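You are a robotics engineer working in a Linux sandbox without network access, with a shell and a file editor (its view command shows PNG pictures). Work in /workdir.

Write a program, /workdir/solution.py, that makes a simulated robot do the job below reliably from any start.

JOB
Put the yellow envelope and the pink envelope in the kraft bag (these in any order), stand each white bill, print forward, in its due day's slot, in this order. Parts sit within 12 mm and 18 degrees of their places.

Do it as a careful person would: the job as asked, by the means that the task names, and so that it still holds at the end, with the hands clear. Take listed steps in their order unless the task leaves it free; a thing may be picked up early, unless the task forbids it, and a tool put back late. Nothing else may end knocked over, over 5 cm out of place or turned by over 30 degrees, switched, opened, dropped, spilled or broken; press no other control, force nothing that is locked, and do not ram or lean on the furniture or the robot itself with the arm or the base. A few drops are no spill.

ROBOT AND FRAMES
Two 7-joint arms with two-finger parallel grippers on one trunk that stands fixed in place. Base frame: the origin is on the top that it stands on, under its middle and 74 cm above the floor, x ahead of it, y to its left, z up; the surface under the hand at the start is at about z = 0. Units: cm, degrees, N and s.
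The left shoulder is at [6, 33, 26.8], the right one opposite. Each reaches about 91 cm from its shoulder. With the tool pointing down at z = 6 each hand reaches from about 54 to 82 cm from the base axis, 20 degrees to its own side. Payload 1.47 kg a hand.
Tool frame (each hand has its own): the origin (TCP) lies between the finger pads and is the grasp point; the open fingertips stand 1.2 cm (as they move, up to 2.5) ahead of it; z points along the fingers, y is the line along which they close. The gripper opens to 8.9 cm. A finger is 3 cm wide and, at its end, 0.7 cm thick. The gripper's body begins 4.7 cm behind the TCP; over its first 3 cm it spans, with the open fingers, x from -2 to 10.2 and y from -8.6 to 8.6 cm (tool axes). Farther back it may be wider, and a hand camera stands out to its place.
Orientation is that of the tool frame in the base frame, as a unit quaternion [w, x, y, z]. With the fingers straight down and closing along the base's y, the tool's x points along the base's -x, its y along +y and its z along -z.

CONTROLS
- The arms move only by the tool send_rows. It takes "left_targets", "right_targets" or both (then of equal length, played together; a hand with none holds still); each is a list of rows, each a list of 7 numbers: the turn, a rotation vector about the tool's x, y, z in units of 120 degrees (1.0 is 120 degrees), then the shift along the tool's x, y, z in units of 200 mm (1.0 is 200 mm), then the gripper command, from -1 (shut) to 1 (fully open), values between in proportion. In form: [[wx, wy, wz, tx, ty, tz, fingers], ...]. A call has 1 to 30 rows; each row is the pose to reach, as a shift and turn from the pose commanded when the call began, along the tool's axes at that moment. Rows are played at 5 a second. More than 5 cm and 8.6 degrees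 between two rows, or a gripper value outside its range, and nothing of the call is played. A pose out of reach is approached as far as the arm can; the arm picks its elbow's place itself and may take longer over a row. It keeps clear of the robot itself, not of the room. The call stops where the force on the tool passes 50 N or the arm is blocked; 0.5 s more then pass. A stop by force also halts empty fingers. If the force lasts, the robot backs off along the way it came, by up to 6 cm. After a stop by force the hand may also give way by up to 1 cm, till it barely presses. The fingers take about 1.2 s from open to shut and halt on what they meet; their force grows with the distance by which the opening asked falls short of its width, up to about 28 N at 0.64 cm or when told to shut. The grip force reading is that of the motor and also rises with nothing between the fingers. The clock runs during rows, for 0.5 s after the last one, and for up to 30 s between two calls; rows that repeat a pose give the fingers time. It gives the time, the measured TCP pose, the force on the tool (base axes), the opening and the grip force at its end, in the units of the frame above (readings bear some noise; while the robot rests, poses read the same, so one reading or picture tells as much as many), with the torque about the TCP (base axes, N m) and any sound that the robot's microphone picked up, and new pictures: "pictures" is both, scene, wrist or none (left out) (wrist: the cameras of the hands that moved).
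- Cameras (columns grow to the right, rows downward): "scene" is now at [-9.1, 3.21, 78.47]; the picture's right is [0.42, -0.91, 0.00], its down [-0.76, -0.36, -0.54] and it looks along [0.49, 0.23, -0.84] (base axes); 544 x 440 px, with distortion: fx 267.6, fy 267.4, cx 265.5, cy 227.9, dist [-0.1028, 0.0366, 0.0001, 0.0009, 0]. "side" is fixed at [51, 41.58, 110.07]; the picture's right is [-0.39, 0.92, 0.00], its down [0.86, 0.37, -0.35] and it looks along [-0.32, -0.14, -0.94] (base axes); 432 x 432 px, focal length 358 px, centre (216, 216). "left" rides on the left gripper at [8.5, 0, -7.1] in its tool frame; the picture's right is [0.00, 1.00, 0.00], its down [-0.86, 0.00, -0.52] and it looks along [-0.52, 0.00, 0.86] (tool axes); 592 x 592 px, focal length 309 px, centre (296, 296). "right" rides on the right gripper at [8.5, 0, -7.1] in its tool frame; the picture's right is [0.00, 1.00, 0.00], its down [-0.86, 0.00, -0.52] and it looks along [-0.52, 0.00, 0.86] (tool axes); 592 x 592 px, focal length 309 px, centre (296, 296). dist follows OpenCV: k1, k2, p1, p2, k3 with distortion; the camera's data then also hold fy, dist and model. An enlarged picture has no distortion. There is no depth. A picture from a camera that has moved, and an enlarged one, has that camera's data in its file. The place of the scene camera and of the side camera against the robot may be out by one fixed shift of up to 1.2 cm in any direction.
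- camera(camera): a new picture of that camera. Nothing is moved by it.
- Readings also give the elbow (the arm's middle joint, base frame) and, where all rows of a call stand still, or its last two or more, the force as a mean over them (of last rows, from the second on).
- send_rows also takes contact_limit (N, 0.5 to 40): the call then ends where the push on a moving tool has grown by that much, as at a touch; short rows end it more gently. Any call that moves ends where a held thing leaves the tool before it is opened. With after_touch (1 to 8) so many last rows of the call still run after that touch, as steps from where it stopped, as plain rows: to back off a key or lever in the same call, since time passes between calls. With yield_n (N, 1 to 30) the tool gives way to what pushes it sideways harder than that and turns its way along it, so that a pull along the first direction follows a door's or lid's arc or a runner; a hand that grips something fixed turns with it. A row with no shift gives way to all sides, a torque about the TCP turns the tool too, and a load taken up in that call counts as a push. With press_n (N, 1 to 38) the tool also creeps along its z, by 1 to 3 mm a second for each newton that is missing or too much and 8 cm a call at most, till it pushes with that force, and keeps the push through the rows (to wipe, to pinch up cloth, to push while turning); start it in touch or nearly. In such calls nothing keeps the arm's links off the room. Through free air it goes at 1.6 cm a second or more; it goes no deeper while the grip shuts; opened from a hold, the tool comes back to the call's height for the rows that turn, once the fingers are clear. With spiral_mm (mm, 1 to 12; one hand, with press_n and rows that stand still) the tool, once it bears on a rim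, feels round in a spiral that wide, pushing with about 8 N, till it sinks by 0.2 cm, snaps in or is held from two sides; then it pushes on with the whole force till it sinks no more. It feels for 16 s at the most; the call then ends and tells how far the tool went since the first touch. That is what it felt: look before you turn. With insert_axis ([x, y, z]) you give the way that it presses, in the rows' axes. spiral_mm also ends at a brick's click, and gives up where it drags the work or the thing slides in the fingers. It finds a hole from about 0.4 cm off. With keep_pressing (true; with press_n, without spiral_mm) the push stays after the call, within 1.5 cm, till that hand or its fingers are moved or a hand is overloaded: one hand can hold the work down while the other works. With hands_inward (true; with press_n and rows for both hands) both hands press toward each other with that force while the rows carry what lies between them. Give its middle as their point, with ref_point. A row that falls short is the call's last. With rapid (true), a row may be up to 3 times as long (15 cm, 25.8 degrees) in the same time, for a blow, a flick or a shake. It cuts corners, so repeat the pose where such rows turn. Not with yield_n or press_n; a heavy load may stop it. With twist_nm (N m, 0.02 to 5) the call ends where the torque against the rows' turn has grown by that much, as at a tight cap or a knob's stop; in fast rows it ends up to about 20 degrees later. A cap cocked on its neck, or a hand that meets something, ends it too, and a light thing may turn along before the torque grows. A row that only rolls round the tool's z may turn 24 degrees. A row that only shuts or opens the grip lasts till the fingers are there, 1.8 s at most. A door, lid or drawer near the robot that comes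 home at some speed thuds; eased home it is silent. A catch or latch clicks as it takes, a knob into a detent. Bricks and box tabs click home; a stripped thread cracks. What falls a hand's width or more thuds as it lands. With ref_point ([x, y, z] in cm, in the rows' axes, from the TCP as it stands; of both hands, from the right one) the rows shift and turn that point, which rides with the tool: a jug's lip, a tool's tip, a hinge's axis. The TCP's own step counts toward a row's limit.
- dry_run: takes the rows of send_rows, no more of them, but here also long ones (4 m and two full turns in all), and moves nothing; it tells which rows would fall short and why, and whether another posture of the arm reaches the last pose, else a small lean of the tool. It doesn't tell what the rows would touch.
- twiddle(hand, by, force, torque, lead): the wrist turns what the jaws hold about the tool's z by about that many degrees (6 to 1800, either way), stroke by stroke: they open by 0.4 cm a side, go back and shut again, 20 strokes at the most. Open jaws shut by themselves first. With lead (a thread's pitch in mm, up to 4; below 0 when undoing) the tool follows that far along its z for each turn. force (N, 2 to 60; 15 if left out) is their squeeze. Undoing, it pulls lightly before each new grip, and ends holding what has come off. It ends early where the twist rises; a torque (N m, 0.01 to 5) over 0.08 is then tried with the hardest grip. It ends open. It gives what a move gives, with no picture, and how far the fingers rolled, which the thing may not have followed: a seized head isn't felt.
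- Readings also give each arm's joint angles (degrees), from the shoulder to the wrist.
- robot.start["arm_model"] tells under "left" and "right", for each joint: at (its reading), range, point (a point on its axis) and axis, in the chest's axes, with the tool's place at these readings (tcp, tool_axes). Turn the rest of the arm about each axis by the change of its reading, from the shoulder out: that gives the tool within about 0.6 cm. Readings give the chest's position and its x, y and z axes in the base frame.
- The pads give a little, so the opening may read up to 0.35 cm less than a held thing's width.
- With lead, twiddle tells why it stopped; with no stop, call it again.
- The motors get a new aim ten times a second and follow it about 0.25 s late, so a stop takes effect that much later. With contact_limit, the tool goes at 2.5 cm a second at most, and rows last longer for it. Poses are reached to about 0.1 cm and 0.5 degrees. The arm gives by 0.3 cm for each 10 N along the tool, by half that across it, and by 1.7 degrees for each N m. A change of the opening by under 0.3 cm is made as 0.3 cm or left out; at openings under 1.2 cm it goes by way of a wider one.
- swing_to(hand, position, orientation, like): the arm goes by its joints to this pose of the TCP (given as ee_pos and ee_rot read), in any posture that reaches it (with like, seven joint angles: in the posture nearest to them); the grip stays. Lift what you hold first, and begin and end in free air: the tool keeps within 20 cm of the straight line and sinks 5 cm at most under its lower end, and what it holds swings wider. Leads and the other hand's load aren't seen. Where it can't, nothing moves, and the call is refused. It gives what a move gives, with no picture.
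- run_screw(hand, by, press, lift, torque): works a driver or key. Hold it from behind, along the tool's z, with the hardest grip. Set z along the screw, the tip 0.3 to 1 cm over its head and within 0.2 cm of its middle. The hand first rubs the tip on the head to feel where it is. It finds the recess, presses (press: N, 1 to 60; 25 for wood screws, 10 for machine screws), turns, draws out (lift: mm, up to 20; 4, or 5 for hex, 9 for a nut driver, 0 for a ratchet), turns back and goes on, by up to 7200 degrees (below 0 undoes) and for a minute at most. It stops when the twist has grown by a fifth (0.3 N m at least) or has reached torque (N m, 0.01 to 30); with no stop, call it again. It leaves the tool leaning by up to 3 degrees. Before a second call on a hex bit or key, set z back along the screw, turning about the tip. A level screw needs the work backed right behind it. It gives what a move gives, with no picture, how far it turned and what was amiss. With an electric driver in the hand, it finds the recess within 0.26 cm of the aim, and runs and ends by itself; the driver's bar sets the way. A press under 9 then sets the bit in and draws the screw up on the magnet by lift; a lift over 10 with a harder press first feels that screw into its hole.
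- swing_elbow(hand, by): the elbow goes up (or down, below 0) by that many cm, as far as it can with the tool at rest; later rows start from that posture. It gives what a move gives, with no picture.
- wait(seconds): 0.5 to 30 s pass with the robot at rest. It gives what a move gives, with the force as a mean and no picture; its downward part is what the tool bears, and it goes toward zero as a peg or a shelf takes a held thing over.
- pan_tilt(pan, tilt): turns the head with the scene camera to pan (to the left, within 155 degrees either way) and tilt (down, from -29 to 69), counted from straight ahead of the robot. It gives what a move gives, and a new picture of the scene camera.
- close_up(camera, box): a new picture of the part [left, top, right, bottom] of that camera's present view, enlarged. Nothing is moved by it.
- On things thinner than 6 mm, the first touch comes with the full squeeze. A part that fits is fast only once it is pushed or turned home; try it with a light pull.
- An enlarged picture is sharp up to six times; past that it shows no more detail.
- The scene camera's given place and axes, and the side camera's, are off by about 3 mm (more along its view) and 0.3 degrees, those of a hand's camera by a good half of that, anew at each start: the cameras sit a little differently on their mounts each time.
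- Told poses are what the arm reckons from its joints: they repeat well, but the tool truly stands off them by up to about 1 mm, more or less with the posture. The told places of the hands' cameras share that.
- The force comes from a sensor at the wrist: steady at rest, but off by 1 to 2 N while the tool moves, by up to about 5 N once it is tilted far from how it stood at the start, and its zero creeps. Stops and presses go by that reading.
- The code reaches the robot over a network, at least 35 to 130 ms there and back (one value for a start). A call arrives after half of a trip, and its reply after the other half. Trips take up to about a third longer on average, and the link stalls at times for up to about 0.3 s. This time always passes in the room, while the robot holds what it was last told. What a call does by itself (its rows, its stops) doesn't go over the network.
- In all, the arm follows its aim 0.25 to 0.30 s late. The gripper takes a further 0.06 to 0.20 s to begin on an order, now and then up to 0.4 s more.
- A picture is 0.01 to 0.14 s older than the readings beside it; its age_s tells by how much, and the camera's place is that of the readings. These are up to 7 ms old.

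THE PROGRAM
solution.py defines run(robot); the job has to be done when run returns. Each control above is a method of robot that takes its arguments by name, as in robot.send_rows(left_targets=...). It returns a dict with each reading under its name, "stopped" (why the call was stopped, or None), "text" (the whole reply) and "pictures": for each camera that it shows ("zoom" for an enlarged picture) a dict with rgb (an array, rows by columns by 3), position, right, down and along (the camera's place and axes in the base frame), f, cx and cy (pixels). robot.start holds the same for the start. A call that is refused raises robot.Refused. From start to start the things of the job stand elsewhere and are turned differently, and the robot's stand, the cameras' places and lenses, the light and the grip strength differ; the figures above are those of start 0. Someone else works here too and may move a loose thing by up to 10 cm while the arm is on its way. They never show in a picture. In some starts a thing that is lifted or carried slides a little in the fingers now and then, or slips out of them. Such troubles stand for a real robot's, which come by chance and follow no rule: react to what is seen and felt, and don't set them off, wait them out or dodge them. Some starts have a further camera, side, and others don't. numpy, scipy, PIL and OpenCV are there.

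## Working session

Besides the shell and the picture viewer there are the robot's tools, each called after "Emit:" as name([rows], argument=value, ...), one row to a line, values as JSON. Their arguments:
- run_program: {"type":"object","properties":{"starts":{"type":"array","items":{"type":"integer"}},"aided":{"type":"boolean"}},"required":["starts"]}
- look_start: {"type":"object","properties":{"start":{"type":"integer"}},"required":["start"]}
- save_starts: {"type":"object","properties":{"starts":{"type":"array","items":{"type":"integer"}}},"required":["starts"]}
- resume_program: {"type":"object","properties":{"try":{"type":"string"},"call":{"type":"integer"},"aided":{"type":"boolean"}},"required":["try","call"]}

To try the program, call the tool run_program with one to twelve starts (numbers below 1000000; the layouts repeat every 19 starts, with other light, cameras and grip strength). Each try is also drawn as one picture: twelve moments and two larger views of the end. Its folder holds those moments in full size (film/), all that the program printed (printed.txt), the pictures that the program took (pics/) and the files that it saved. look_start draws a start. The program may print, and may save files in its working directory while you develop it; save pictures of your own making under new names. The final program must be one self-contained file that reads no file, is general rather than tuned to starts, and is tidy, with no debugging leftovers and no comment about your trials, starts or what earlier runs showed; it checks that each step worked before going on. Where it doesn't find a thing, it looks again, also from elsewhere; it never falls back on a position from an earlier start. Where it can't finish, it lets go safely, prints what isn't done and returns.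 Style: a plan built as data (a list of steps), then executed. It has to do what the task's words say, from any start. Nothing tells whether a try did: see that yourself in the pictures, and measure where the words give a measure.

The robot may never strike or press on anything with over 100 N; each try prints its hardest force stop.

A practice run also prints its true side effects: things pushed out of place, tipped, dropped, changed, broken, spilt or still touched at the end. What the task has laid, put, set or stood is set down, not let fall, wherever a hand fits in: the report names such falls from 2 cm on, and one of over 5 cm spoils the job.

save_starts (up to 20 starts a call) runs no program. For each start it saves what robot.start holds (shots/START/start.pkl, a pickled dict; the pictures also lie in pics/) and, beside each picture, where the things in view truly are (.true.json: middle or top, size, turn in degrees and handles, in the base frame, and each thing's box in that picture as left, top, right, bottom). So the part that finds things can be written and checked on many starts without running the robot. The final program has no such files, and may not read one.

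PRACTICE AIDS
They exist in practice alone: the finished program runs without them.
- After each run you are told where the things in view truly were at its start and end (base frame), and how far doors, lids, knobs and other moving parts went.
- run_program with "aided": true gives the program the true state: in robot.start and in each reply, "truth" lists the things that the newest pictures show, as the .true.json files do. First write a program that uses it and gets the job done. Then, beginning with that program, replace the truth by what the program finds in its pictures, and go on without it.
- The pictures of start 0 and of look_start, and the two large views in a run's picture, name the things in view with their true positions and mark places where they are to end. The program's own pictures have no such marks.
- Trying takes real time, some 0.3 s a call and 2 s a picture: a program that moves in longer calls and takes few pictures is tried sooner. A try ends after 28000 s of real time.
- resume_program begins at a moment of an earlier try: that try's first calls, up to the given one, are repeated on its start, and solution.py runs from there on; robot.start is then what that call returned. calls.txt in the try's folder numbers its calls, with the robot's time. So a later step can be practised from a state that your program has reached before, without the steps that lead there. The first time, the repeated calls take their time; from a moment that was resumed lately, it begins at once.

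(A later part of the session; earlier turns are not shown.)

Emit:
run_program(starts=[39,40,42,43,45,47,48,51,52,53], aided=false)

```text
start 39: the program ran to its end; ended at 362 s after 244 calls; force stops 0; side effects: none; picture: runs/020_start39/film.png
truly, at the start (base frame, cm): yellow envelope middle [27.3, 43.9, 6.4], turned -108.0 degrees; kraft bag middle [42.8, -27.5, 6.4]; pink envelope middle [29.3, 42.9, 6.8], turned -108.0 degrees; rent bill middle [37.9, 40.7, 8.4], turned -108.0 degrees; phone bill middle [44.1, 38.5, 9.6], turned -108.0 degrees; water bill middle [33.5, 41.6, 7.6], turned -108.0 degrees; dentist bill middle [48.3, 37.3, 10.4], turned -108.0 degrees; power bill middle [42.0, 39.2, 9.2], turned -108.0 degrees; gym bill middle [46.0, 37.3, 10.0], turned -108.0 degrees; gas bill middle [31.6, 42.9, 7.2], turned -108.0 degrees; insurance bill middle [39.7, 39.4, 8.8], turned -108.0 degrees; cable bill middle [35.6, 41.0, 8.0], turned -108.0 degrees; bill organizer middle [35.8, 5.0, 5.0], turned -90.0 degrees; letter holder middle [37.1, 40.6, 4.9], turned -108.0 degrees
truly, at the end (base frame, cm): yellow envelope middle [40.1, -27.2, 0.1], turned -89.0 degrees; kraft bag middle [42.4, -27.4, 6.4]; pink envelope middle [44.6, -27.5, 0.2], turned -89.0 degrees; rent bill middle [26.9, 5.0, 6.4], turned -90.0 degrees; phone bill middle [29.2, 5.1, 6.9], turned -90.0 degrees; water bill middle [31.6, 5.1, 7.4], turned -90.0 degrees; dentist bill middle [34.1, 5.1, 7.9], turned -90.0 degrees; power bill middle [36.5, 5.0, 8.4], turned -90.0 degrees; gym bill middle [38.9, 5.2, 8.9], turned -90.0 degrees; gas bill middle [41.3, 5.1, 9.4], turned -90.0 degrees; insurance bill middle [43.6, 5.0, 9.9], turned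 -90.0 degrees; cable bill middle [46.1, 5.1, 10.4], turned -90.0 degrees; bill organizer middle [35.8, 5.0, 5.0], turned -90.0 degrees; letter holder middle [37.2, 40.6, 4.9], turned -108.0 degrees; short upright middle [28.9, -50.2, 3.6], turned -90.0 degrees
The mail is sorted.

start 40: the program ran to its end; ended at 378 s after 244 calls; force stops 0; side effects: none; picture: runs/020_start40/film.png
truly, at the start (base frame, cm): yellow envelope middle [27.5, 43.3, 6.4], turned -88.0 degrees; kraft bag middle [37.8, -22.5, 6.4]; pink envelope middle [29.7, 43.1, 6.8], turned -88.0 degrees; rent bill middle [38.5, 44.0, 8.4], turned -88.0 degrees; phone bill middle [45.1, 44.0, 9.6], turned -88.0 degrees; water bill middle [34.1, 43.3, 7.6], turned -88.0 degrees; dentist bill middle [49.5, 44.3, 10.4], turned -88.0 degrees; power bill middle [42.9, 43.9, 9.2], turned -88.0 degrees; gym bill middle [47.3, 43.5, 10.0], turned -88.0 degrees; gas bill middle [31.9, 43.8, 7.2], turned -88.0 degrees; insurance bill middle [40.7, 43.3, 8.8], turned -88.0 degrees; cable bill middle [36.3, 43.5, 8.0], turned -88.0 degrees; bill organizer middle [30.8, 10.0, 5.0], turned -90.0 degrees; letter holder middle [37.9, 43.6, 4.9], turned -88.0 degrees
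truly, at the end (base frame, cm): yellow envelope middle [35.5, -22.2, 0.1], turned -89.0 degrees; kraft bag middle [37.7, -22.5, 6.4]; pink envelope middle [39.9, -22.1, 0.3], turned -89.0 degrees; rent bill middle [21.9, 9.9, 6.4], turned -90.0 degrees; phone bill middle [24.3, 10.1, 6.9], turned -90.0 degrees; water bill middle [26.7, 10.0, 7.4], turned -90.0 degrees; dentist bill middle [29.1, 10.0, 7.9], turned -90.0 degrees; power bill middle [31.5, 10.1, 8.4], turned -90.0 degrees; gym bill middle [33.9, 10.0, 8.9], turned -90.0 degrees; gas bill middle [36.3, 10.1, 9.4], turned -90.0 degrees; insurance bill middle [38.6, 10.0, 9.9], turned -90.0 degrees; cable bill middle [41.1, 10.1, 10.4], turned -90.0 degrees; bill organizer middle [30.8, 10.0, 5.0], turned -90.0 degrees; letter holder middle [37.9, 43.6, 4.9], turned -88.0 degrees; top panel middle [37.7, -51.5, 6.6], turned -90.0 degrees; short upright middle [23.9, -45.2, 3.6], turned -90.0 degrees
The mail is sorted.

start 42: the program ran to its end; ended at 371 s after 246 calls; force stops 0; side effects: none; picture: runs/020_start42/film.png
truly, at the start (base frame, cm): yellow envelope middle [18.8, 34.6, 6.4], turned -82.0 degrees; kraft bag middle [42.8, -27.5, 6.4]; pink envelope middle [21.0, 34.6, 6.8], turned -82.0 degrees; rent bill middle [29.7, 36.4, 8.4], turned -82.0 degrees; phone bill middle [36.2, 37.1, 9.6], turned -82.0 degrees; water bill middle [25.4, 35.3, 7.6], turned -82.0 degrees; dentist bill middle [40.6, 37.9, 10.4], turned -82.0 degrees; power bill middle [34.1, 36.8, 9.2], turned -82.0 degrees; gym bill middle [38.5, 36.9, 10.0], turned -82.0 degrees; gas bill middle [23.1, 35.6, 7.2], turned -82.0 degrees; insurance bill middle [31.9, 36.0, 8.8], turned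 -82.0 degrees; cable bill middle [27.5, 35.7, 8.0], turned -82.0 degrees; letter holder middle [29.1, 36.0, 4.9], turned -82.0 degrees; bill organizer middle [35.8, 5.0, 5.0], turned -90.0 degrees
truly, at the end (base frame, cm): yellow envelope middle [41.1, -27.5, 0.1], turned -89.0 degrees; kraft bag middle [43.3, -27.6, 6.4]; pink envelope middle [45.1, -27.3, 0.3], turned -89.0 degrees; rent bill middle [26.9, 4.9, 6.4], turned -90.0 degrees; phone bill middle [29.3, 5.0, 6.9], turned -90.0 degrees; water bill middle [31.7, 4.9, 7.4], turned -90.0 degrees; dentist bill middle [34.0, 5.0, 7.9], turned -90.0 degrees; power bill middle [36.5, 5.0, 8.4], turned -90.0 degrees; gym bill middle [38.8, 4.9, 8.9], turned -90.0 degrees; gas bill middle [41.2, 5.1, 9.4], turned -90.0 degrees; insurance bill middle [43.6, 5.0, 9.9], turned -90.0 degrees; cable bill middle [46.0, 5.0, 10.4], turned -90.0 degrees; bill organizer middle [35.8, 5.0, 5.0], turned -90.0 degrees; letter holder middle [29.1, 36.0, 4.9], turned -82.0 degrees; short upright middle [28.9, -50.2, 3.6], turned -90.0 degrees
The mail is sorted.

start 43: the program ran to its end; ended at 82 s after 70 calls; force stops 0; side effects: none; picture: runs/020_start43/film.png
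truly, at the start (base frame, cm): yellow envelope middle [17.1, 33.3, 6.4], turned -92.0 degrees; kraft bag middle [32.8, -32.5, 6.4]; pink envelope middle [19.3, 33.0, 6.8], turned -92.0 degrees; rent bill middle [28.1, 33.3, 8.4], turned -92.0 degrees; phone bill middle [34.7, 32.8, 9.6], turned -92.0 degrees; water bill middle [23.7, 32.9, 7.6], turned -92.0 degrees; dentist bill middle [39.1, 32.8, 10.4], turned -92.0 degrees; power bill middle [32.5, 32.9, 9.2], turned -92.0 degrees; gym bill middle [36.9, 32.2, 10.0], turned -92.0 degrees; gas bill middle [21.6, 33.5, 7.2], turned -92.0 degrees; insurance bill middle [30.3, 32.5, 8.8], turned -92.0 degrees; cable bill middle [25.9, 32.9, 8.0], turned -92.0 degrees; letter holder middle [27.5, 32.9, 4.9], turned -92.0 degrees; top panel middle [32.7, -61.5, 6.6], turned -90.0 degrees
truly, at the end (base frame, cm): yellow envelope middle [19.3, -0.1, 6.9], turned -90.0 degrees; kraft bag middle [32.8, -32.5, 6.4]; pink envelope middle [19.3, 33.0, 6.8], turned -92.0 degrees; rent bill middle [28.1, 33.2, 8.4], turned -92.0 degrees; phone bill middle [34.7, 32.8, 9.6], turned -92.0 degrees; water bill middle [23.7, 32.9, 7.6], turned -92.0 degrees; dentist bill middle [39.1, 32.8, 10.4], turned -92.0 degrees; power bill middle [32.5, 32.9, 9.2], turned -92.0 degrees; gym bill middle [36.9, 32.2, 10.0], turned -92.0 degrees; gas bill middle [21.6, 33.5, 7.2], turned -92.0 degrees; insurance bill middle [30.3, 32.5, 8.8], turned -92.0 degrees; cable bill middle [25.9, 32.9, 8.0], turned -92.0 degrees; bill organizer middle [25.8, 0.0, 5.0], turned -90.0 degrees; letter holder middle [27.5, 32.9, 4.9], turned -92.0 degrees
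Trying to put the yellow envelope in the bag: the bag can't be found
Trying to put the yellow envelope in the bag: the bag can't be found
Trying to put the yellow envelope in the bag: the bag can't be found
Not done: put the yellow envelope in the bag; pass the pink envelope to the right hand; put the pink envelope in the bag; stand the bill due on day 1 in its slot; stand the bill due on day 5 in its slot; stand the bill due on day 9 in its slot; stand the bill due on day 11 in its slot; stand the bill due on day 15 in its slot; stand the bill due on day 16 in its slot; stand the bill due on day 20 in its slot; stand the bill due on day 23 in its slot; stand the bill due on day 28 in its slot; check the bills

start 45: the program ran to its end; ended at 380 s after 246 calls; force stops 0; side effects: none; picture: runs/020_start45/film.png
truly, at the start (base frame, cm): yellow envelope middle [36.9, 34.9, 6.4], turned -86.0 degrees; kraft bag middle [42.8, -27.5, 6.4]; pink envelope middle [39.1, 34.8, 6.8], turned -86.0 degrees; rent bill middle [47.8, 36.0, 8.4], turned -86.0 degrees; phone bill middle [54.4, 36.3, 9.6], turned -86.0 degrees; water bill middle [43.5, 35.2, 7.6], turned -86.0 degrees; dentist bill middle [58.8, 36.8, 10.4], turned -86.0 degrees; power bill middle [52.2, 36.1, 9.2], turned -86.0 degrees; gym bill middle [56.7, 35.9, 10.0], turned -86.0 degrees; gas bill middle [41.2, 35.6, 7.2], turned -86.0 degrees; insurance bill middle [50.1, 35.5, 8.8], turned -86.0 degrees; cable bill middle [45.7, 35.4, 8.0], turned -86.0 degrees; bill organizer middle [35.8, 5.0, 5.0], turned -90.0 degrees
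truly, at the end (base frame, cm): yellow envelope middle [40.5, -27.4, 0.1], turned -89.0 degrees; kraft bag middle [42.7, -27.5, 6.4]; pink envelope middle [44.7, -27.2, 0.3], turned -90.0 degrees; rent bill middle [26.9, 5.1, 6.4], turned -90.0 degrees; phone bill middle [29.3, 5.0, 6.9], turned -90.0 degrees; water bill middle [31.7, 5.0, 7.4], turned -90.0 degrees; dentist bill middle [34.0, 4.8, 7.9], turned -90.0 degrees; power bill middle [36.5, 5.0, 8.4], turned -90.0 degrees; gym bill middle [38.9, 4.8, 8.9], turned -90.0 degrees; gas bill middle [41.3, 4.9, 9.4], turned -90.0 degrees; insurance bill middle [43.7, 5.0, 9.9], turned -90.0 degrees; cable bill middle [46.1, 5.0, 10.4], turned -90.0 degrees; bill organizer middle [35.8, 5.0, 5.0], turned -90.0 degrees; letter holder middle [47.2, 35.6, 4.9], turned -86.0 degrees; short upright middle [28.9, -50.2, 3.6], turned -90.0 degrees
The mail is sorted.

start 47: the program ran to its end; ended at 386 s after 245 calls; force stops 0; side effects: none; picture: runs/020_start47/film.png
truly, at the start (base frame, cm): yellow envelope middle [20.7, 33.8, 6.4], turned -83.0 degrees; kraft bag middle [37.8, -32.5, 6.4]; pink envelope middle [22.9, 33.7, 6.8], turned -83.0 degrees; rent bill middle [31.6, 35.4, 8.4], turned -83.0 degrees; phone bill middle [38.1, 36.0, 9.6], turned -83.0 degrees; water bill middle [27.2, 34.3, 7.6], turned -83.0 degrees; dentist bill middle [42.5, 36.6, 10.4], turned -83.0 degrees; power bill middle [35.9, 35.7, 9.2], turned -83.0 degrees; gym bill middle [40.4, 35.7, 10.0], turned -83.0 degrees; gas bill middle [25.0, 34.6, 7.2], turned -83.0 degrees; insurance bill middle [33.8, 35.0, 8.8], turned -83.0 degrees; cable bill middle [29.4, 34.7, 8.0], turned -83.0 degrees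; letter holder middle [30.9, 35.0, 4.9], turned -83.0 degrees; bill organizer middle [30.8, 0.0, 5.0], turned -90.0 degrees
truly, at the end (base frame, cm): yellow envelope middle [37.8, -31.1, 0.1], turned -86.0 degrees; kraft bag middle [38.5, -32.4, 6.4]; pink envelope middle [40.0, -32.3, 0.3], turned -90.0 degrees; rent bill middle [21.9, -0.1, 6.4], turned -90.0 degrees; phone bill middle [24.2, -0.1, 6.9], turned -90.0 degrees; water bill middle [26.6, 0.0, 7.4], turned -90.0 degrees; dentist bill middle [29.0, 0.0, 7.9], turned -90.0 degrees; power bill middle [31.4, 0.0, 8.4], turned -90.0 degrees; gym bill middle [33.8, -0.1, 8.9], turned -90.0 degrees; gas bill middle [36.3, -0.1, 9.4], turned -90.0 degrees; insurance bill middle [38.7, 0.0, 9.9], turned -90.0 degrees; cable bill middle [41.0, 0.0, 10.4], turned -90.0 degrees; bill organizer middle [30.8, 0.0, 5.0], turned -90.0 degrees; letter holder middle [31.0, 35.0, 4.9], turned -83.0 degrees
The mail is sorted.

start 48: the program ran to its end; ended at 369 s after 245 calls; force stops 0; side effects: none; picture: runs/020_start48/film.png
truly, at the start (base frame, cm): yellow envelope middle [21.2, 32.4, 6.4], turned -104.0 degrees; kraft bag middle [42.8, -37.5, 6.4]; pink envelope middle [23.2, 31.6, 6.8], turned -104.0 degrees; rent bill middle [31.9, 30.0, 8.4], turned -104.0 degrees; phone bill middle [38.3, 28.2, 9.6], turned -104.0 degrees; water bill middle [27.5, 30.6, 7.6], turned -104.0 degrees; dentist bill middle [42.6, 27.2, 10.4], turned -104.0 degrees; power bill middle [36.1, 28.7, 9.2], turned -104.0 degrees; gym bill middle [40.3, 27.1, 10.0], turned -104.0 degrees; gas bill middle [25.5, 31.7, 7.2], turned -104.0 degrees; insurance bill middle [33.9, 28.8, 8.8],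 turned -104.0 degrees; cable bill middle [29.7, 30.2, 8.0], turned -104.0 degrees; letter holder middle [31.2, 29.8, 4.9], turned -104.0 degrees; bill organizer middle [35.8, -5.0, 5.0], turned -90.0 degrees
truly, at the end (base frame, cm): yellow envelope middle [40.4, -37.1, 0.1], turned -89.0 degrees; kraft bag middle [42.6, -37.2, 6.4]; pink envelope middle [44.6, -37.5, 0.3], turned -89.0 degrees; rent bill middle [26.8, -5.1, 6.4], turned -90.0 degrees; phone bill middle [29.3, -5.1, 6.9], turned -90.0 degrees; water bill middle [31.6, -4.9, 7.4], turned -90.0 degrees; dentist bill middle [34.1, -5.1, 7.9], turned -90.0 degrees; power bill middle [36.4, -5.0, 8.4], turned -90.0 degrees; gym bill middle [38.8, -5.0, 8.9], turned -90.0 degrees; gas bill middle [41.2, -4.9, 9.4], turned -90.0 degrees; insurance bill middle [43.6, -5.2, 9.9], turned -90.0 degrees; cable bill middle [46.1, -5.2, 10.4], turned -90.0 degrees; bill organizer middle [35.8, -5.0, 5.0], turned -90.0 degrees; letter holder middle [31.3, 29.8, 4.9], turned -104.0 degrees; short upright middle [28.9, -60.2, 3.6], turned -90.0 degrees
The mail is sorted.

start 51: the program ran to its end; ended at 388 s after 251 calls; force stops 0; side effects: none; picture: runs/020_start51/film.png
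truly, at the start (base frame, cm): yellow envelope middle [32.7, 31.7, 6.4], turned -98.0 degrees; kraft bag middle [37.8, -37.5, 6.4]; pink envelope middle [34.9, 31.2, 6.8], turned -98.0 degrees; rent bill middle [43.7, 30.5, 8.4], turned -98.0 degrees; phone bill middle [50.2, 29.4, 9.6], turned -98.0 degrees; water bill middle [39.2, 30.6, 7.6], turned -98.0 degrees; dentist bill middle [54.6, 29.0, 10.4], turned -98.0 degrees; power bill middle [48.0, 29.7, 9.2], turned -98.0 degrees; gym bill middle [52.3, 28.6, 10.0], turned -98.0 degrees; gas bill middle [37.1, 31.5, 7.2], turned -98.0 degrees; insurance bill middle [45.8, 29.6, 8.8], turned -98.0 degrees; cable bill middle [41.4, 30.4, 8.0], turned -98.0 degrees; letter holder middle [43.0, 30.3, 4.9], turned -98.0 degrees; bill organizer middle [30.8, -5.0, 5.0], turned -90.0 degrees
truly, at the end (base frame, cm): yellow envelope middle [35.4, -36.6, 0.1], turned -80.0 degrees; kraft bag middle [34.9, -37.3, 6.4]; pink envelope middle [37.1, -37.2, 0.3], turned -88.0 degrees; rent bill middle [21.9, -5.0, 6.4], turned -90.0 degrees; phone bill middle [24.2, -5.0, 6.9], turned -90.0 degrees; water bill middle [26.6, -5.1, 7.4], turned -90.0 degrees; dentist bill middle [29.1, -5.1, 7.9], turned -90.0 degrees; power bill middle [31.4, -5.1, 8.4], turned -90.0 degrees; gym bill middle [33.8, -5.0, 8.9], turned -90.0 degrees; gas bill middle [36.3, -5.0, 9.4], turned -90.0 degrees; insurance bill middle [38.6, -4.9, 9.9], turned -90.0 degrees; cable bill middle [41.0, -4.8, 10.4], turned -90.0 degrees; bill organizer middle [30.8, -5.0, 5.0], turned -90.0 degrees; letter holder middle [43.1, 30.3, 4.9], turned -98.0 degrees
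The mail is sorted.

start 52: the program ran to its end; ended at 378 s after 244 calls; force stops 0; side effects: none; picture: runs/020_start52/film.png
truly, at the start (base frame, cm): yellow envelope middle [36.9, 39.1, 6.4], turned -83.0 degrees; kraft bag middle [42.8, -27.5, 6.4]; pink envelope middle [39.1, 39.1, 6.8], turned -83.0 degrees; rent bill middle [47.8, 40.8, 8.4], turned -83.0 degrees; phone bill middle [54.4, 41.5, 9.6], turned -83.0 degrees; water bill middle [43.5, 39.7, 7.6], turned -83.0 degrees; dentist bill middle [58.7, 42.2, 10.4], turned -83.0 degrees; power bill middle [52.2, 41.2, 9.2], turned -83.0 degrees; gym bill middle [56.6, 41.2, 10.0], turned -83.0 degrees; gas bill middle [41.3, 40.0, 7.2], turned -83.0 degrees; insurance bill middle [50.1, 40.4, 8.8], turned -83.0 degrees; cable bill middle [45.7, 40.1, 8.0], turned -83.0 degrees; letter holder middle [47.2, 40.4, 4.9], turned -83.0 degrees; bill organizer middle [35.8, 5.0, 5.0], turned -90.0 degrees
truly, at the end (base frame, cm): yellow envelope middle [40.8, -27.5, 0.1], turned -89.0 degrees; kraft bag middle [43.1, -27.6, 6.4]; pink envelope middle [45.2, -27.2, 0.3], turned -89.0 degrees; rent bill middle [26.8, 5.0, 6.4], turned -90.0 degrees; phone bill middle [29.2, 5.1, 6.9], turned -90.0 degrees; water bill middle [31.6, 4.9, 7.4], turned -90.0 degrees; dentist bill middle [34.0, 5.1, 7.9], turned -90.0 degrees; power bill middle [36.4, 5.0, 8.4], turned -90.0 degrees; gym bill middle [38.8, 5.1, 8.9], turned -90.0 degrees; gas bill middle [41.2, 5.0, 9.4], turned -90.0 degrees; insurance bill middle [43.6, 4.9, 9.9], turned -90.0 degrees; cable bill middle [46.0, 5.1, 10.4], turned -90.0 degrees; bill organizer middle [35.8, 5.0, 5.0], turned -90.0 degrees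; letter holder middle [47.6, 40.4, 4.9], turned -82.0 degrees
The mail is sorted.

start 53: the program ran to its end; ended at 327 s after 206 calls; force stops 0; side effects: none; picture: runs/020_start53/film.png
truly, at the start (base frame, cm): yellow envelope middle [15.1, 59.6, 6.4], turned -94.0 degrees; kraft bag middle [42.8, -7.5, 6.4]; pink envelope middle [17.3, 59.2, 6.8], turned -94.0 degrees; rent bill middle [26.1, 59.2, 8.4], turned -94.0 degrees; phone bill middle [32.7, 58.6, 9.6], turned -94.0 degrees; water bill middle [21.7, 58.9, 7.6], turned -94.0 degrees; dentist bill middle [37.1, 58.4, 10.4], turned -94.0 degrees; power bill middle [30.5, 58.7, 9.2], turned -94.0 degrees; gym bill middle [34.8, 57.9, 10.0], turned -94.0 degrees; gas bill middle [19.5, 59.7, 7.2], turned -94.0 degrees; insurance bill middle [28.2, 58.3, 8.8], turned -94.0 degrees; cable bill middle [23.9, 58.9, 8.0], turned -94.0 degrees; bill organizer middle [35.8, 25.0, 5.0], turned -90.0 degrees; letter holder middle [25.4, 58.9, 4.9], turned -94.0 degrees
truly, at the end (base frame, cm): yellow envelope middle [41.6, -7.2, 0.1], turned -94.0 degrees; kraft bag middle [42.9, -7.4, 6.4]; pink envelope middle [45.0, -7.3, 0.3], turned -91.0 degrees; rent bill middle [26.8, 25.0, 6.4], turned -90.0 degrees; phone bill middle [29.2, 25.0, 6.9], turned -90.0 degrees; water bill middle [31.7, 25.0, 7.4], turned -90.0 degrees; dentist bill middle [34.1, 25.0, 7.9], turned -90.0 degrees; power bill middle [36.4, 25.1, 8.4], turned -90.0 degrees; gym bill middle [38.9, 25.1, 8.9], turned -90.0 degrees; gas bill middle [41.3, 25.0, 9.4], turned -90.0 degrees; insurance bill middle [43.7, 25.0, 9.9], turned -90.0 degrees; cable bill middle [46.1, 25.1, 10.4], turned -90.0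 degrees; bill organizer middle [35.8, 25.0, 5.0], turned -90.0 degrees; top panel middle [42.7, -36.5, 6.6], turned -90.0 degrees; short upright middle [28.9, -30.2, 3.6], turned -90.0 degrees; back panel middle [38.1, -36.5, 3.6], turned -90.0 degrees
The mail is sorted.
```

```bash
cd /workdir; ls; ls runs | tail -30; cat runs/020_start43/printed.txt; grep -n -i "bag" runs/020_start43/log.txt | head -50
```

```text
base.py
dev.py
dev_fault.py
dev_log.py
exp.py
exp_tail.py
exp_tail2.py
exp_tail3.py
kin.py
mont.py
my
old
pics
proto.py
runs
shots
solution.py
src
start0
summ.py
t1.py
t10.py
t11.py
t12.py
t2.py
t3.py
t4.py
t4b.py
t5.py
t6.py
t7.py
t8.py
t9.py
t_see.py
012_start28
012_start29
012_start31
012_start32
012_start33
012_start34
013_start11
013_start17
013_start18
013_start6
014_start0
014_start11
014_start12
014_start16
015_start0
016_start0
017_start0
018_start3
018_start8
019_start8
020_start39
020_start40
020_start42
020_start43
020_start45
020_start47
020_start48
020_start51
020_start52
020_start53
Trying to put the yellow envelope in the bag: the bag can't be found
Trying to put the yellow envelope in the bag: the bag can't be found
Trying to put the yellow envelope in the bag: the bag can't be found
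Not done: put the yellow envelope in the bag; pass the pink envelope to the right hand; put the pink envelope in the bag; stand the bill due on day 1 in its slot; stand the bill due on day 5 in its slot; stand the bill due on day 9 in its slot; stand the bill due on day 11 in its slot; stand the bill due on day 15 in its slot; stand the bill due on day 16 in its slot; stand the bill due on day 20 in its slot; stand the bill due on day 23 in its slot; stand the bill due on day 28 in its slot; check the bills
4:STEP find the organizer and the bag
6:    spot_bag [33.0, -32.0, 0.0]
43:STEP put the yellow envelope in the bag
56:    fit_bag None
58:    fit_bag None
60:    fit_bag None
62:    fit_bag None
63:STEP put the yellow envelope in the bag
65:    fit_bag None
67:    fit_bag None
69:    fit_bag None
71:    fit_bag None
72:STEP put the yellow envelope in the bag
74:    fit_bag None
76:    fit_bag None
78:    fit_bag None
80:    fit_bag None
```

```bash
cd /workdir; cat src/a_head.py src/b_see.py
```

```text
"""Sort the mail: the yellow and the pink envelope into the kraft bag, then each bill into its due day's slot.

Lengths are in cm and angles in degrees, in the robot's base frame. The letter holder, the organizer
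and the bag each have a Place, whose x points away from the robot, across the envelopes, and whose y
points to the left, along them.
"""
from dataclasses import dataclass, replace
from functools import cached_property

import cv2
import numpy as np
from scipy.ndimage import gaussian_filter1d
from scipy.spatial.transform import Rotation

UP = np.array([0.0, 0.0, 1.0])

# An envelope, standing on its long edge.
LENGTH, HEIGHT = 24.1, 10.5

# The letter holder: its stepped compartments, in which the envelopes lean back.
COMPARTMENTS = 11
HOLDER_PITCH, HOLDER_STEP, HOLDER_LEAN = 2.2, 0.4, 10.0
HOLDER_FIRST_TOP = 11.58

# The organizer: its slots, front to back, and the white label strips on its two sloping rails.
LAST_DAY_OF_SLOT = (3, 6, 9, 12, 15, 18, 21, 25, 31)
SLOT_X = -9.65 + 2.4 * np.arange(len(LAST_DAY_OF_SLOT))
SLOT_FLOOR = 1.2 + 0.5 * np.arange(len(LAST_DAY_OF_SLOT))
STRIP_X, STRIP_Y = (-11.63, 11.63), (12.46, 15.62)
STRIP_Z, STRIP_SLOPE = 7.7, 0.5 / 2.4

# The top edge of an envelope that leans back is so far behind its slot's middle and above its floor.
# Whatever its lean, the envelope crosses the slot's middle at about the height of PIVOT.
TOP_BEHIND, TOP_ABOVE, PIVOT = 1.4, 10.36, 1.2

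# The bag: half its width and length, and the height of its rim.
BAG_X, BAG_Y, BAG_RIM = 7.5, 14.0, 16.0

# The bold type in which the due days are printed.
DIGIT_HEIGHT, INK_STEP = 1.0, 0.025
DIGIT_ART = """
...#####... ....####... ...#####... ...#####... .....####.. ..########. ....####... .#########. ...#####... ...#####...
..#######.. ...#####... ..#######.. ..#######.. .....####.. ..########. ..#######.. .#########. ..#######.. ..#######..
.###...###. .#######... .###...###. .###...###. ....#####.. ..##....... ..##...###. .......###. .###...###. .###...###.
.###...###. .##..###... .###...###. .##....###. ...###.##.. .###....... .###....... ......###.. .###...###. .###...###.
.###...###. .....###... .......###. .......###. ...##..##.. .###....... .###....... ......##... .###...###. .###...###.
.###...###. .....###... .......###. ......###.. ..##...##.. .#######... .#######... .....###... ..##...##.. .###...###.
.###...###. .....###... ......###.. ....####... .###...##.. .########.. .########.. .....##.... ...#####... .###...###.
.###...###. .....###... .....###... ....#####.. .##....##.. .###...###. .###...###. ....###.... ..#######.. ..########.
.###...###. .....###... ....###.... .......###. ##.....##.. .......###. .###...###. ....###.... .###...###. ...#######.
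.###...###. .....###... ...###..... .......###. ########### .......###. .###...###. ....###.... .###...###. .......###.
.###...###. .....###... ..###...... .##....###. ########### .##....###. .###...###. ...###..... .###...###. .......###.
.###...###. .....###... .###....... .###...###. ......###.. .###...###. .###...###. ...###..... .###...###. .###...##..
..#######.. .########## .#########. ..########. ......###.. ..#######.. ..#######.. ...###..... ..#######.. ..#######..
...#####... .########## .#########. ...#####... ......###.. ...#####... ...#####... ...###..... ...#####... ...####....
"""
DIGITS = [np.float32([[mark == "#" for mark in row] for row in DIGIT_ART.split()[digit::10]]) for digit in range(10)]


# ---------------------------------------------------------------- geometry

def turn(axis, degrees):
    return Rotation.from_euler(axis, degrees, degrees=True).as_matrix()


def grid(xs, ys, zs):
    """All combinations of the coordinates, as rows."""
    return np.stack(np.meshgrid(xs, ys, zs, indexing="ij"), -1).reshape(-1, 3).astype(float)


def around(reach, step):
    """Even steps from -reach to reach, with zero among them."""
    count = round(reach / step)
    return step * np.arange(-count, count + 1)


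@dataclass(frozen=True)
class Place:
    """Where a thing stands on the table."""
    x: float
    y: float
    yaw: float = 0.0

    def at(self, points):
        """Points of the thing, in the base frame."""
        return np.asarray(points, float) @ turn("z", self.yaw).T + [self.x, self.y, 0]

    def local(self, points):
        return (np.asarray(points, float) - [self.x, self.y, 0]) @ turn("z", self.yaw)

    def shifted(self, x=0.0, y=0.0, yaw=0.0):
        return Place(*self.at([x, y, 0])[:2], self.yaw + yaw)

    def gap(self, other):
        """How far the ends of an envelope travel from this place to the other."""
        return np.hypot(self.x - other.x, self.y - other.y) + np.radians(abs(self.yaw - other.yaw)) * LENGTH / 2

    def upward(self, lean):
        """The way up an envelope that stands here and leans back."""
        return turn("z", self.yaw) @ turn("y", lean) @ UP

    def tool(self, lean=0.0):
        """The tool's axes, pointing down along such an envelope, with the camera on the left."""
        return turn("z", self.yaw) @ turn("y", lean) @ np.array([[0, 1, 0], [1, 0, 0], [0, 0, -1.0]])


@dataclass(frozen=True)
class Edge:
    """The middle of a standing envelope's top edge, and how far the envelope leans back."""
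    place: Place
    height: float
    lean: float

    def at(self, across, along, below=(0,)):
        """Points across the edge, along it and down the envelope's face, in the base frame."""
        points = grid(across, along, below)
        return self.place.at(points * [1, 1, 0]) + self.height * UP - points[:, 2:] * self.place.upward(self.lean)

    def grasp(self, above, along=0.0):
        """The pose of a tool in the envelope's plane, so far above the edge."""
        return self.at([0], [along], [-above])[0], self.place.tool(self.lean)


def holder_edge(holder, compartment):
    place = holder.shifted(x=HOLDER_PITCH * (compartment - COMPARTMENTS // 2))
    return Edge(place, HOLDER_FIRST_TOP + HOLDER_STEP * compartment, HOLDER_LEAN)


def lean_in_slot(behind):
    return np.degrees(np.arctan2(behind, TOP_ABOVE - PIVOT))


def slot_edge(organizer, slot, behind=TOP_BEHIND):
    return Edge(organizer.shifted(x=SLOT_X[slot] + behind), SLOT_FLOOR[slot] + TOP_ABOVE, lean_in_slot(behind))


# ---------------------------------------------------------------- seeing

TABLE, TABLE_REACH = Place(36, -5), (25, 50, 40)
MOVED_REACH = (11, 11, 24)
MIRROR_SHIFTS = around(0.7, 0.01)


def ramp(values, low, high):
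    return np.clip((values - low) / (high - low), 0, 1)


class View:
    """A picture with its camera, and maps of what its pixels look like."""

    def __init__(self, picture):
        self.picture = picture
        self.position = np.array(picture["position"], float)
        self.axes = np.array([picture["right"], picture["down"], picture["along"]], float)
        self.rgb = picture["rgb"].astype(np.float32) + 8

    def pixels(self, points):
        return self.project((np.asarray(points) - self.position) @ self.axes.T)

    def project(self, seen):
        """Columns and rows of points that are given in the camera's axes."""
        camera = self.picture
        depth = np.maximum(seen[..., 2], 1)
        x, y = seen[..., 0] / depth, seen[..., 1] / depth
        if camera.get("dist") is not None:
            k1, k2, p1, p2, k3 = map(float, camera["dist"])
            r2 = x * x + y * y
            gain = 1 + r2 * (k1 + r2 * (k2 + r2 * k3))
            x, y = (x * gain + 2 * p1 * x * y + p2 * (r2 + 2 * x * x),
                    y * gain + 2 * p2 * x * y + p1 * (r2 + 2 * y * y))
        return x * camera["f"] + camera["cx"] - 0.5, y * camera.get("fy", camera["f"]) + camera["cy"] - 0.5

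    @staticmethod
    def lookup(image, columns, rows):
        block = (columns.size // 1024 + 1, 1024)
        maps = [np.resize(values.astype(np.float32), block) for values in (columns, rows)]
        found = cv2.remap(image, *maps, cv2.INTER_LINEAR, borderMode=cv2.BORDER_REPLICATE)
        return found.reshape(-1, *image.shape[2:])[:columns.size].reshape(columns.shape + image.shape[2:])

    def sample(self, image, points):
        """The values of a map at points of the base frame."""
        return self.lookup(image, *self.pixels(points))

    def box(self, points):
        """The part of the picture that holds the points."""
        columns, rows = self.pixels(points)
        height, width = self.rgb.shape[:2]
        corners = [columns.min(), rows.min(), columns.max(), rows.max()]
        return [int(value) for value in np.clip(corners, 0, [width, height, width, height])]

    @cached_property
    def light(self):
        return np.log(self.rgb[..., :2].mean(-1))

    @cached_property
    def pale(self):
        return np.log(self.rgb.min(-1))

    @cached_property
    def brown(self):
        red, green, blue = cv2.split(cv2.GaussianBlur(self.rgb, (0, 0), 0.7))
        warm = ramp(np.log(red / blue), 0.35, 0.65) * ramp(np.log(red / green), 0.0, 0.12)
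        return warm * ramp(self.tint, -0.35, -0.25)

    @cached_property
    def tint(self):
        """Near 0.4 on pink paper, -0.7 on yellow paper and 0 on white, grey and brown."""
        return np.log(cv2.GaussianBlur(self.rgb, (0, 0), 0.7)) @ np.float32([1, -2, 1])

    def paper(self, colour):
        """A map that is high on paper of this colour."""
        return {"white": self.light, "pink": self.tint, "yellow": -self.tint / 2}[colour]

    @cached_property
    def ridge(self):
        """Thin bright lines, such as the top edges of envelopes."""
        lines = cv2.morphologyEx(cv2.GaussianBlur(self.light, (0, 0), 0.6), cv2.MORPH_TOPHAT, np.ones((7, 7)))
        return ramp(lines, 0.03, 0.5)


def search(view, score, start, reach, step):
    """The place near start that scores best, and its score.

    reach and step are given along the thing's x and y and in yaw. score(read) rates many places at once;
    read(image, points) gives it, for each of them, the values of a map at the thing's points.
    """
    shifts = start.at(grid(around(reach[0], step[0]), around(reach[1], step[1]), [0]))
    origins = ((shifts - view.position) @ view.axes.T).astype(np.float32)[:, None]
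    best = (start, -np.inf)
    for yaw in start.yaw + around(reach[2], step[2]):
        def read(image, points, axes=view.axes @ turn("z", yaw)):
            return view.lookup(image, *view.project(origins + (points @ axes.T).astype(np.float32)))
        scores = score(read)
        if scores.max() > best[1]:
            best = (Place(*shifts[scores.argmax(), :2], yaw), float(scores.max()))
    return best


def narrow(view, score, start, reach, rounds=3):
    """Search ever more finely."""
    reach = np.array(reach, float)
    for _ in range(rounds):
        start, value = search(view, score, start, reach, reach / 5)
        reach /= 3
    return start, value


def outline(xs, ys, inset, count=12):
    """Points that lie by inset within the four sides of a rectangle."""
    along_x, along_y = np.linspace(xs[0] + 0.6, xs[1] - 0.6, count), np.linspace(ys[0] + 0.6, ys[1] - 0.6, count)
    return np.concatenate([grid([xs[0] + inset, xs[1] - inset], along_y, [0]),
                           grid(along_x, [ys[0] + inset, ys[1] - inset], [0])])


def contrast(image, xs, ys, lift, insets):
    """A score for search: how far the map is higher just within a rectangle than just without."""
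    inner, outer = (lift(np.concatenate([outline(xs, ys, way * inset) for inset in insets])) for way in (1, -1))
    return lambda read: np.clip(read(image, inner) - read(image, outer), -1, 1).mean(1)


def on_rails(points):
    return points + np.outer(STRIP_Z + STRIP_SLOPE * points[:, 0], UP)


def on_rim(points):
    return points + BAG_RIM * UP


def spot_organizer(view):
    """Roughly where on the table two white strips flank a brown rack, or None."""
    along = np.linspace(-9.5, 9.5, 6)
    strips = [on_rails(grid(along, [side * 13.9], [0])) for side in (-1, 1)]
    racks = [on_rails(grid(along, [side * 10.5], [0])) for side in (-1, 1)]
    beyond = on_rails(grid([-13.5, 13.5], [-13.9, 13.9], [0]))
    middle = on_rails(grid(along, [-5, 0, 5], [0]))
    pale = cv2.GaussianBlur(view.pale, (0, 0), 1.0)

    def score(read):
        value = read(view.brown, middle).mean(1)
        for strip, rack in zip(strips, racks):
            value = value * ramp(read(pale, strip) - read(pale, rack), 0, 1.2).mean(1)
        white = sum(read(pale, strip).mean(1) for strip in strips) / 2
        return value * (1 + ramp(white[:, None] - read(pale, beyond), 0, 0.5).mean(1)) / 2

    place, value = search(view, score, TABLE, TABLE_REACH, (1, 1, 6))
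    return place if value > 0.5 else None


def fit_organizer(view, start):
    """The organizer's exact place by the outline of its left label strip, seen from above, or None."""
    def strip(*insets):
        return contrast(view.pale / 0.7, STRIP_X, STRIP_Y, on_rails, insets)

    place, _ = search(view, strip(0.6), start, MOVED_REACH, (0.5, 0.5, 2.5))
    place, _ = narrow(view, strip(0.2, 0.5), place, (1, 1, 3), 1)
    place, value = narrow(view, strip(0.08, 0.2), place, (0.4, 0.4, 1.5))
    return place if value > 0.5 else None


def spot_bag(view):
    """Roughly where on the table a brown opening of the bag's size is, or None."""
    inside = np.concatenate([grid(np.linspace(-6, 6, 4), np.linspace(-12.5, 12.5, 6), [BAG_RIM]),
                             grid([-6.5, 6.5], np.linspace(-12.5, 12.5, 6), [5])])
    plain = ramp(cv2.blur(view.ridge, (9, 9)), 0.25, 0.1) * view.brown
    rim = contrast(view.brown, (-BAG_X, BAG_X), (-BAG_Y, BAG_Y), on_rim, [1.0])
    place, value = search(view, lambda read: read(plain, inside).mean(1) ** 2 * (1 + rim(read)) / 2,
                          TABLE, TABLE_REACH, (1, 1, 8))
    return place if value > 0.3 else None


def fit_bag(view, start):
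    """The bag's exact place by its rim, seen from above, or None."""
    def rim(*insets):
        return contrast(view.brown, (-BAG_X, BAG_X), (-BAG_Y, BAG_Y), on_rim, insets)

    place, _ = search(view, rim(1.0), start, MOVED_REACH, (0.7, 0.7, 4))
    place, _ = narrow(view, rim(0.4, 1.0), place, (1.5, 1.5, 5), 1)
    place, value = narrow(view, rim(0.15, 0.4), place, (0.7, 0.7, 2.5), 2)
    return place if value > 0.35 else None


def by_bag_wall(view, bag, way):
    """Whether a picture from within the bag shows its near wall (way 1) or far wall (way -1)."""
    wall = bag.at(grid([-way * BAG_X], np.arange(0, 10), np.arange(3, 8)))
    return view.sample(view.brown, wall).mean() > 0.4


def lies_in_bag(view, bag, colour):
    floor = bag.at(grid(around(6, 1), around(9, 1), [0.3]))
    return np.percentile(view.sample(view.paper(colour), floor), 65) > 0.18


def edge_strength(view, edge):
    """How clearly, from 0 to 1, a top edge shows close to where it is expected."""
    across = around(0.4, 0.05)
    points = edge.at(across, around(11, 0.75))
    paper = view.sample(view.ridge, points) * ramp(view.sample(view.brown, points), 0.5, 0.1)
    return paper.reshape(len(across), -1).mean(1).max()


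def miscount(view, holder, compartments):
    """By how many compartments the envelopes stand farther back than this place of the holder says."""
    strengths = {k: edge_strength(view, holder_edge(holder, k)) for k in range(-4, COMPARTMENTS + 4)}
    return max(range(-4, 5), key=lambda shift: sum(strengths[k + shift] for k in compartments) + 0.25 * (shift == 0))


def fit_holder(view, start, compartments, organizer):
    """The holder's place by the top edges of the envelopes in these compartments, or None."""
    ridge = view.ridge.copy()
    rack = np.transpose(view.pixels(organizer.at(grid([-12, 12], [-13, 13], [5, 15])))).astype(np.int32)
    cv2.fillConvexPoly(ridge, cv2.convexHull(rack), 0)

    def edges(image, count):
        along = np.linspace(-LENGTH / 2 + 0.6, LENGTH / 2 - 0.6, count)
        points = np.concatenate([holder_edge(Place(0, 0), k).at([0], along) for k in compartments])
        return lambda read: read(image, points).mean(1)

    place, _ = search(view, edges(cv2.GaussianBlur(ridge, (0, 0), 1.2), 8), start, (21, 12, 40), (0.3, 1.5, 2))
    place, _ = narrow(view, edges(ridge, 40), place, (0.5, 2, 2))
    place = place.shifted(x=HOLDER_PITCH * miscount(view, place, compartments))
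    place, value = narrow(view, edges(ridge, 40), place, (0.5, 2, 2))
    return place if value > 0.5 else None


def edge_profile(view, edge, colour, along):
    """How far a top edge stands out from what is on both sides of it, at these points along it."""
    profile = -np.inf
    for image in (view.light, view.paper(colour)):
        middle, front, back = (gaussian_filter1d(view.sample(image, edge.at([x], along)), 2) for x in (0, -0.3, 0.3))
        profile = np.maximum(profile, middle - np.maximum(front, back))
    return profile


def trace_edge(view, edge):
    """A top edge, seen edge-on from above, moved across and turned onto the brightest line close by."""
    middle, front, back = (grid([x], np.linspace(-8, 10.5, 40), [edge.height]) for x in (0, -0.25, 0.25))

    def standing_out(read):
        line, before, behind = (read(view.light, points) for points in (middle, front, back))
        return (np.clip(line - np.maximum(before, behind), -0.1, 0.4) + 0.2 * (2 * line - before - behind)).mean(1)

    place, _ = search(view, standing_out, edge.place, (0.9, 0, 3), (0.05, 1, 0.3))
    soft = cv2.GaussianBlur(view.light, (0, 0), 1.0)
    place, _ = search(view, lambda read: read(soft, middle).mean(1), place, (0.1, 0, 0.4), (0.02, 1, 0.1))
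    return replace(edge, place=place)


def fit_top_edge(view, edge, colour):
    """The traced top edge if it is of paper and shows along its length, or None."""
    edge, along = trace_edge(view, edge), np.arange(-8, 10, 0.025)
    shown = ramp(edge_profile(view, edge, colour, along), 0.03, 0.13)
    wooden = np.median(view.sample(view.brown, edge.at([0], along))) > 0.15
    return edge if shown.mean() > 0.75 and not wooden else None


def fit_left_end(view, edge, colour):
    """A top edge corrected along its length by where its left end shows, or None."""
    along = LENGTH / 2 + around(2.4, 0.025)
    profile = edge_profile(view, edge, colour, along)
    shown = ramp(profile, 0.03, 0.13)
    end = along[np.cumsum(shown - 0.5).argmax()]
    close = np.flatnonzero((along > end - 0.4) & (along < end + 0.1))
    end = along[close[np.gradient(profile)[close].argmin()]]
    if abs(end - LENGTH / 2) > 1.4:
        return None
    drop = shown[(along > end - 1) & (along < end)].mean() - shown[(along > end) & (along < end + 0.8)].mean()
    return replace(edge, place=edge.place.shifted(y=end - LENGTH / 2)) if drop > 0.5 else None


def mirror_scores(view, position, axes):
    """How well the fingers in a wrist picture mirror each other about each of MIRROR_SHIFTS."""
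    across = around(3.5, 0.01)
    patch = view.sample(view.light, position + grid([1.5], across, np.arange(-1.5, 2.6, 0.05)) @ axes.T)
    patch = patch.reshape(len(across), -1)
    dark = np.median(patch[(abs(across) > 0.7) & (abs(across) < 1.1)])
    edges = np.gradient(cv2.GaussianBlur(ramp(patch, dark + 0.3, dark + 0.7), (0, 0), 2), axis=0)
    offsets = np.arange(15, 270)
    middles = np.searchsorted(across, MIRROR_SHIFTS - 0.005)
    return np.array([-np.sum(edges[middle + offsets] * edges[middle - offsets]) for middle in middles])


def tell_colours(view, edges):
    """The colours of the envelopes with these top edges, seen from the front; most of them are white."""
    faces = np.array([edge.at([-0.1], around(10, 0.5), [0.4, 0.8]) for edge in edges])
    tints = np.median(view.sample(view.tint, faces), axis=1)
    tints -= np.median(tints)
    return ["pink" if tint > max(0.1, tints.max() / 2) else "yellow" if tint < min(-0.2, tints.min() / 2) else "white"
            for tint in tints]


def date_patch(edge):
    """The part of a bill's face where the line with its due day ends, in rows and columns as it reads."""
    along, below = np.arange(-2.5, -9.2, -INK_STEP), np.arange(-0.8, 3.0, INK_STEP)
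    return edge.at([-0.1], along, below).reshape(len(along), len(below), 3).swapaxes(0, 1)


def red_ink(view, patch):
    red, green, _ = cv2.split(view.sample(view.rgb, patch))
    paper = cv2.blur(cv2.dilate(green, np.ones((21, 21))), (21, 21))
    shade = np.median(red / green)
    return ramp(np.minimum((red / shade - green) * 2.5, paper - green) / paper, 0.1, 1)


def day_scores(view, edge):
    """How well each day of the month matches the number that ends the red line on a bill."""
    ink = red_ink(view, date_patch(edge))
    tall = round(DIGIT_HEIGHT / INK_STEP)
    top = np.convolve(ink.sum(1), np.ones(tall), "valid").argmax()
    line = np.pad(ink, tall)[top + tall - 8:top + 2 * tall + 8]
    marked = np.flatnonzero(line[8:-8].mean(0) > 0.2 * line[8:-8].mean(0).max())
    scores = np.zeros(LAST_DAY_OF_SLOT[-1])
    if len(marked) < tall:
        return scores
    line = cv2.GaussianBlur(line, (0, 0), 1.5)
    for index in range(len(scores)):
        glyphs = np.hstack([DIGITS[int(digit)] for digit in str(index + 1)])
        for scale in (0.94, 1.0, 1.07):
            size = scale * tall / glyphs.shape[0]
            shape = np.pad(cv2.resize(glyphs, None, fx=size, fy=size), ((4, 4), (round(0.35 * tall), 6)))
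            window = line[:, max(0, marked[-1] - shape.shape[1]):marked[-1] + 22]
            match = cv2.matchTemplate(window, cv2.GaussianBlur(shape, (0, 0), 2.0), cv2.TM_CCOEFF_NORMED)
            scores[index] = max(scores[index], match.max())
    return scores
```

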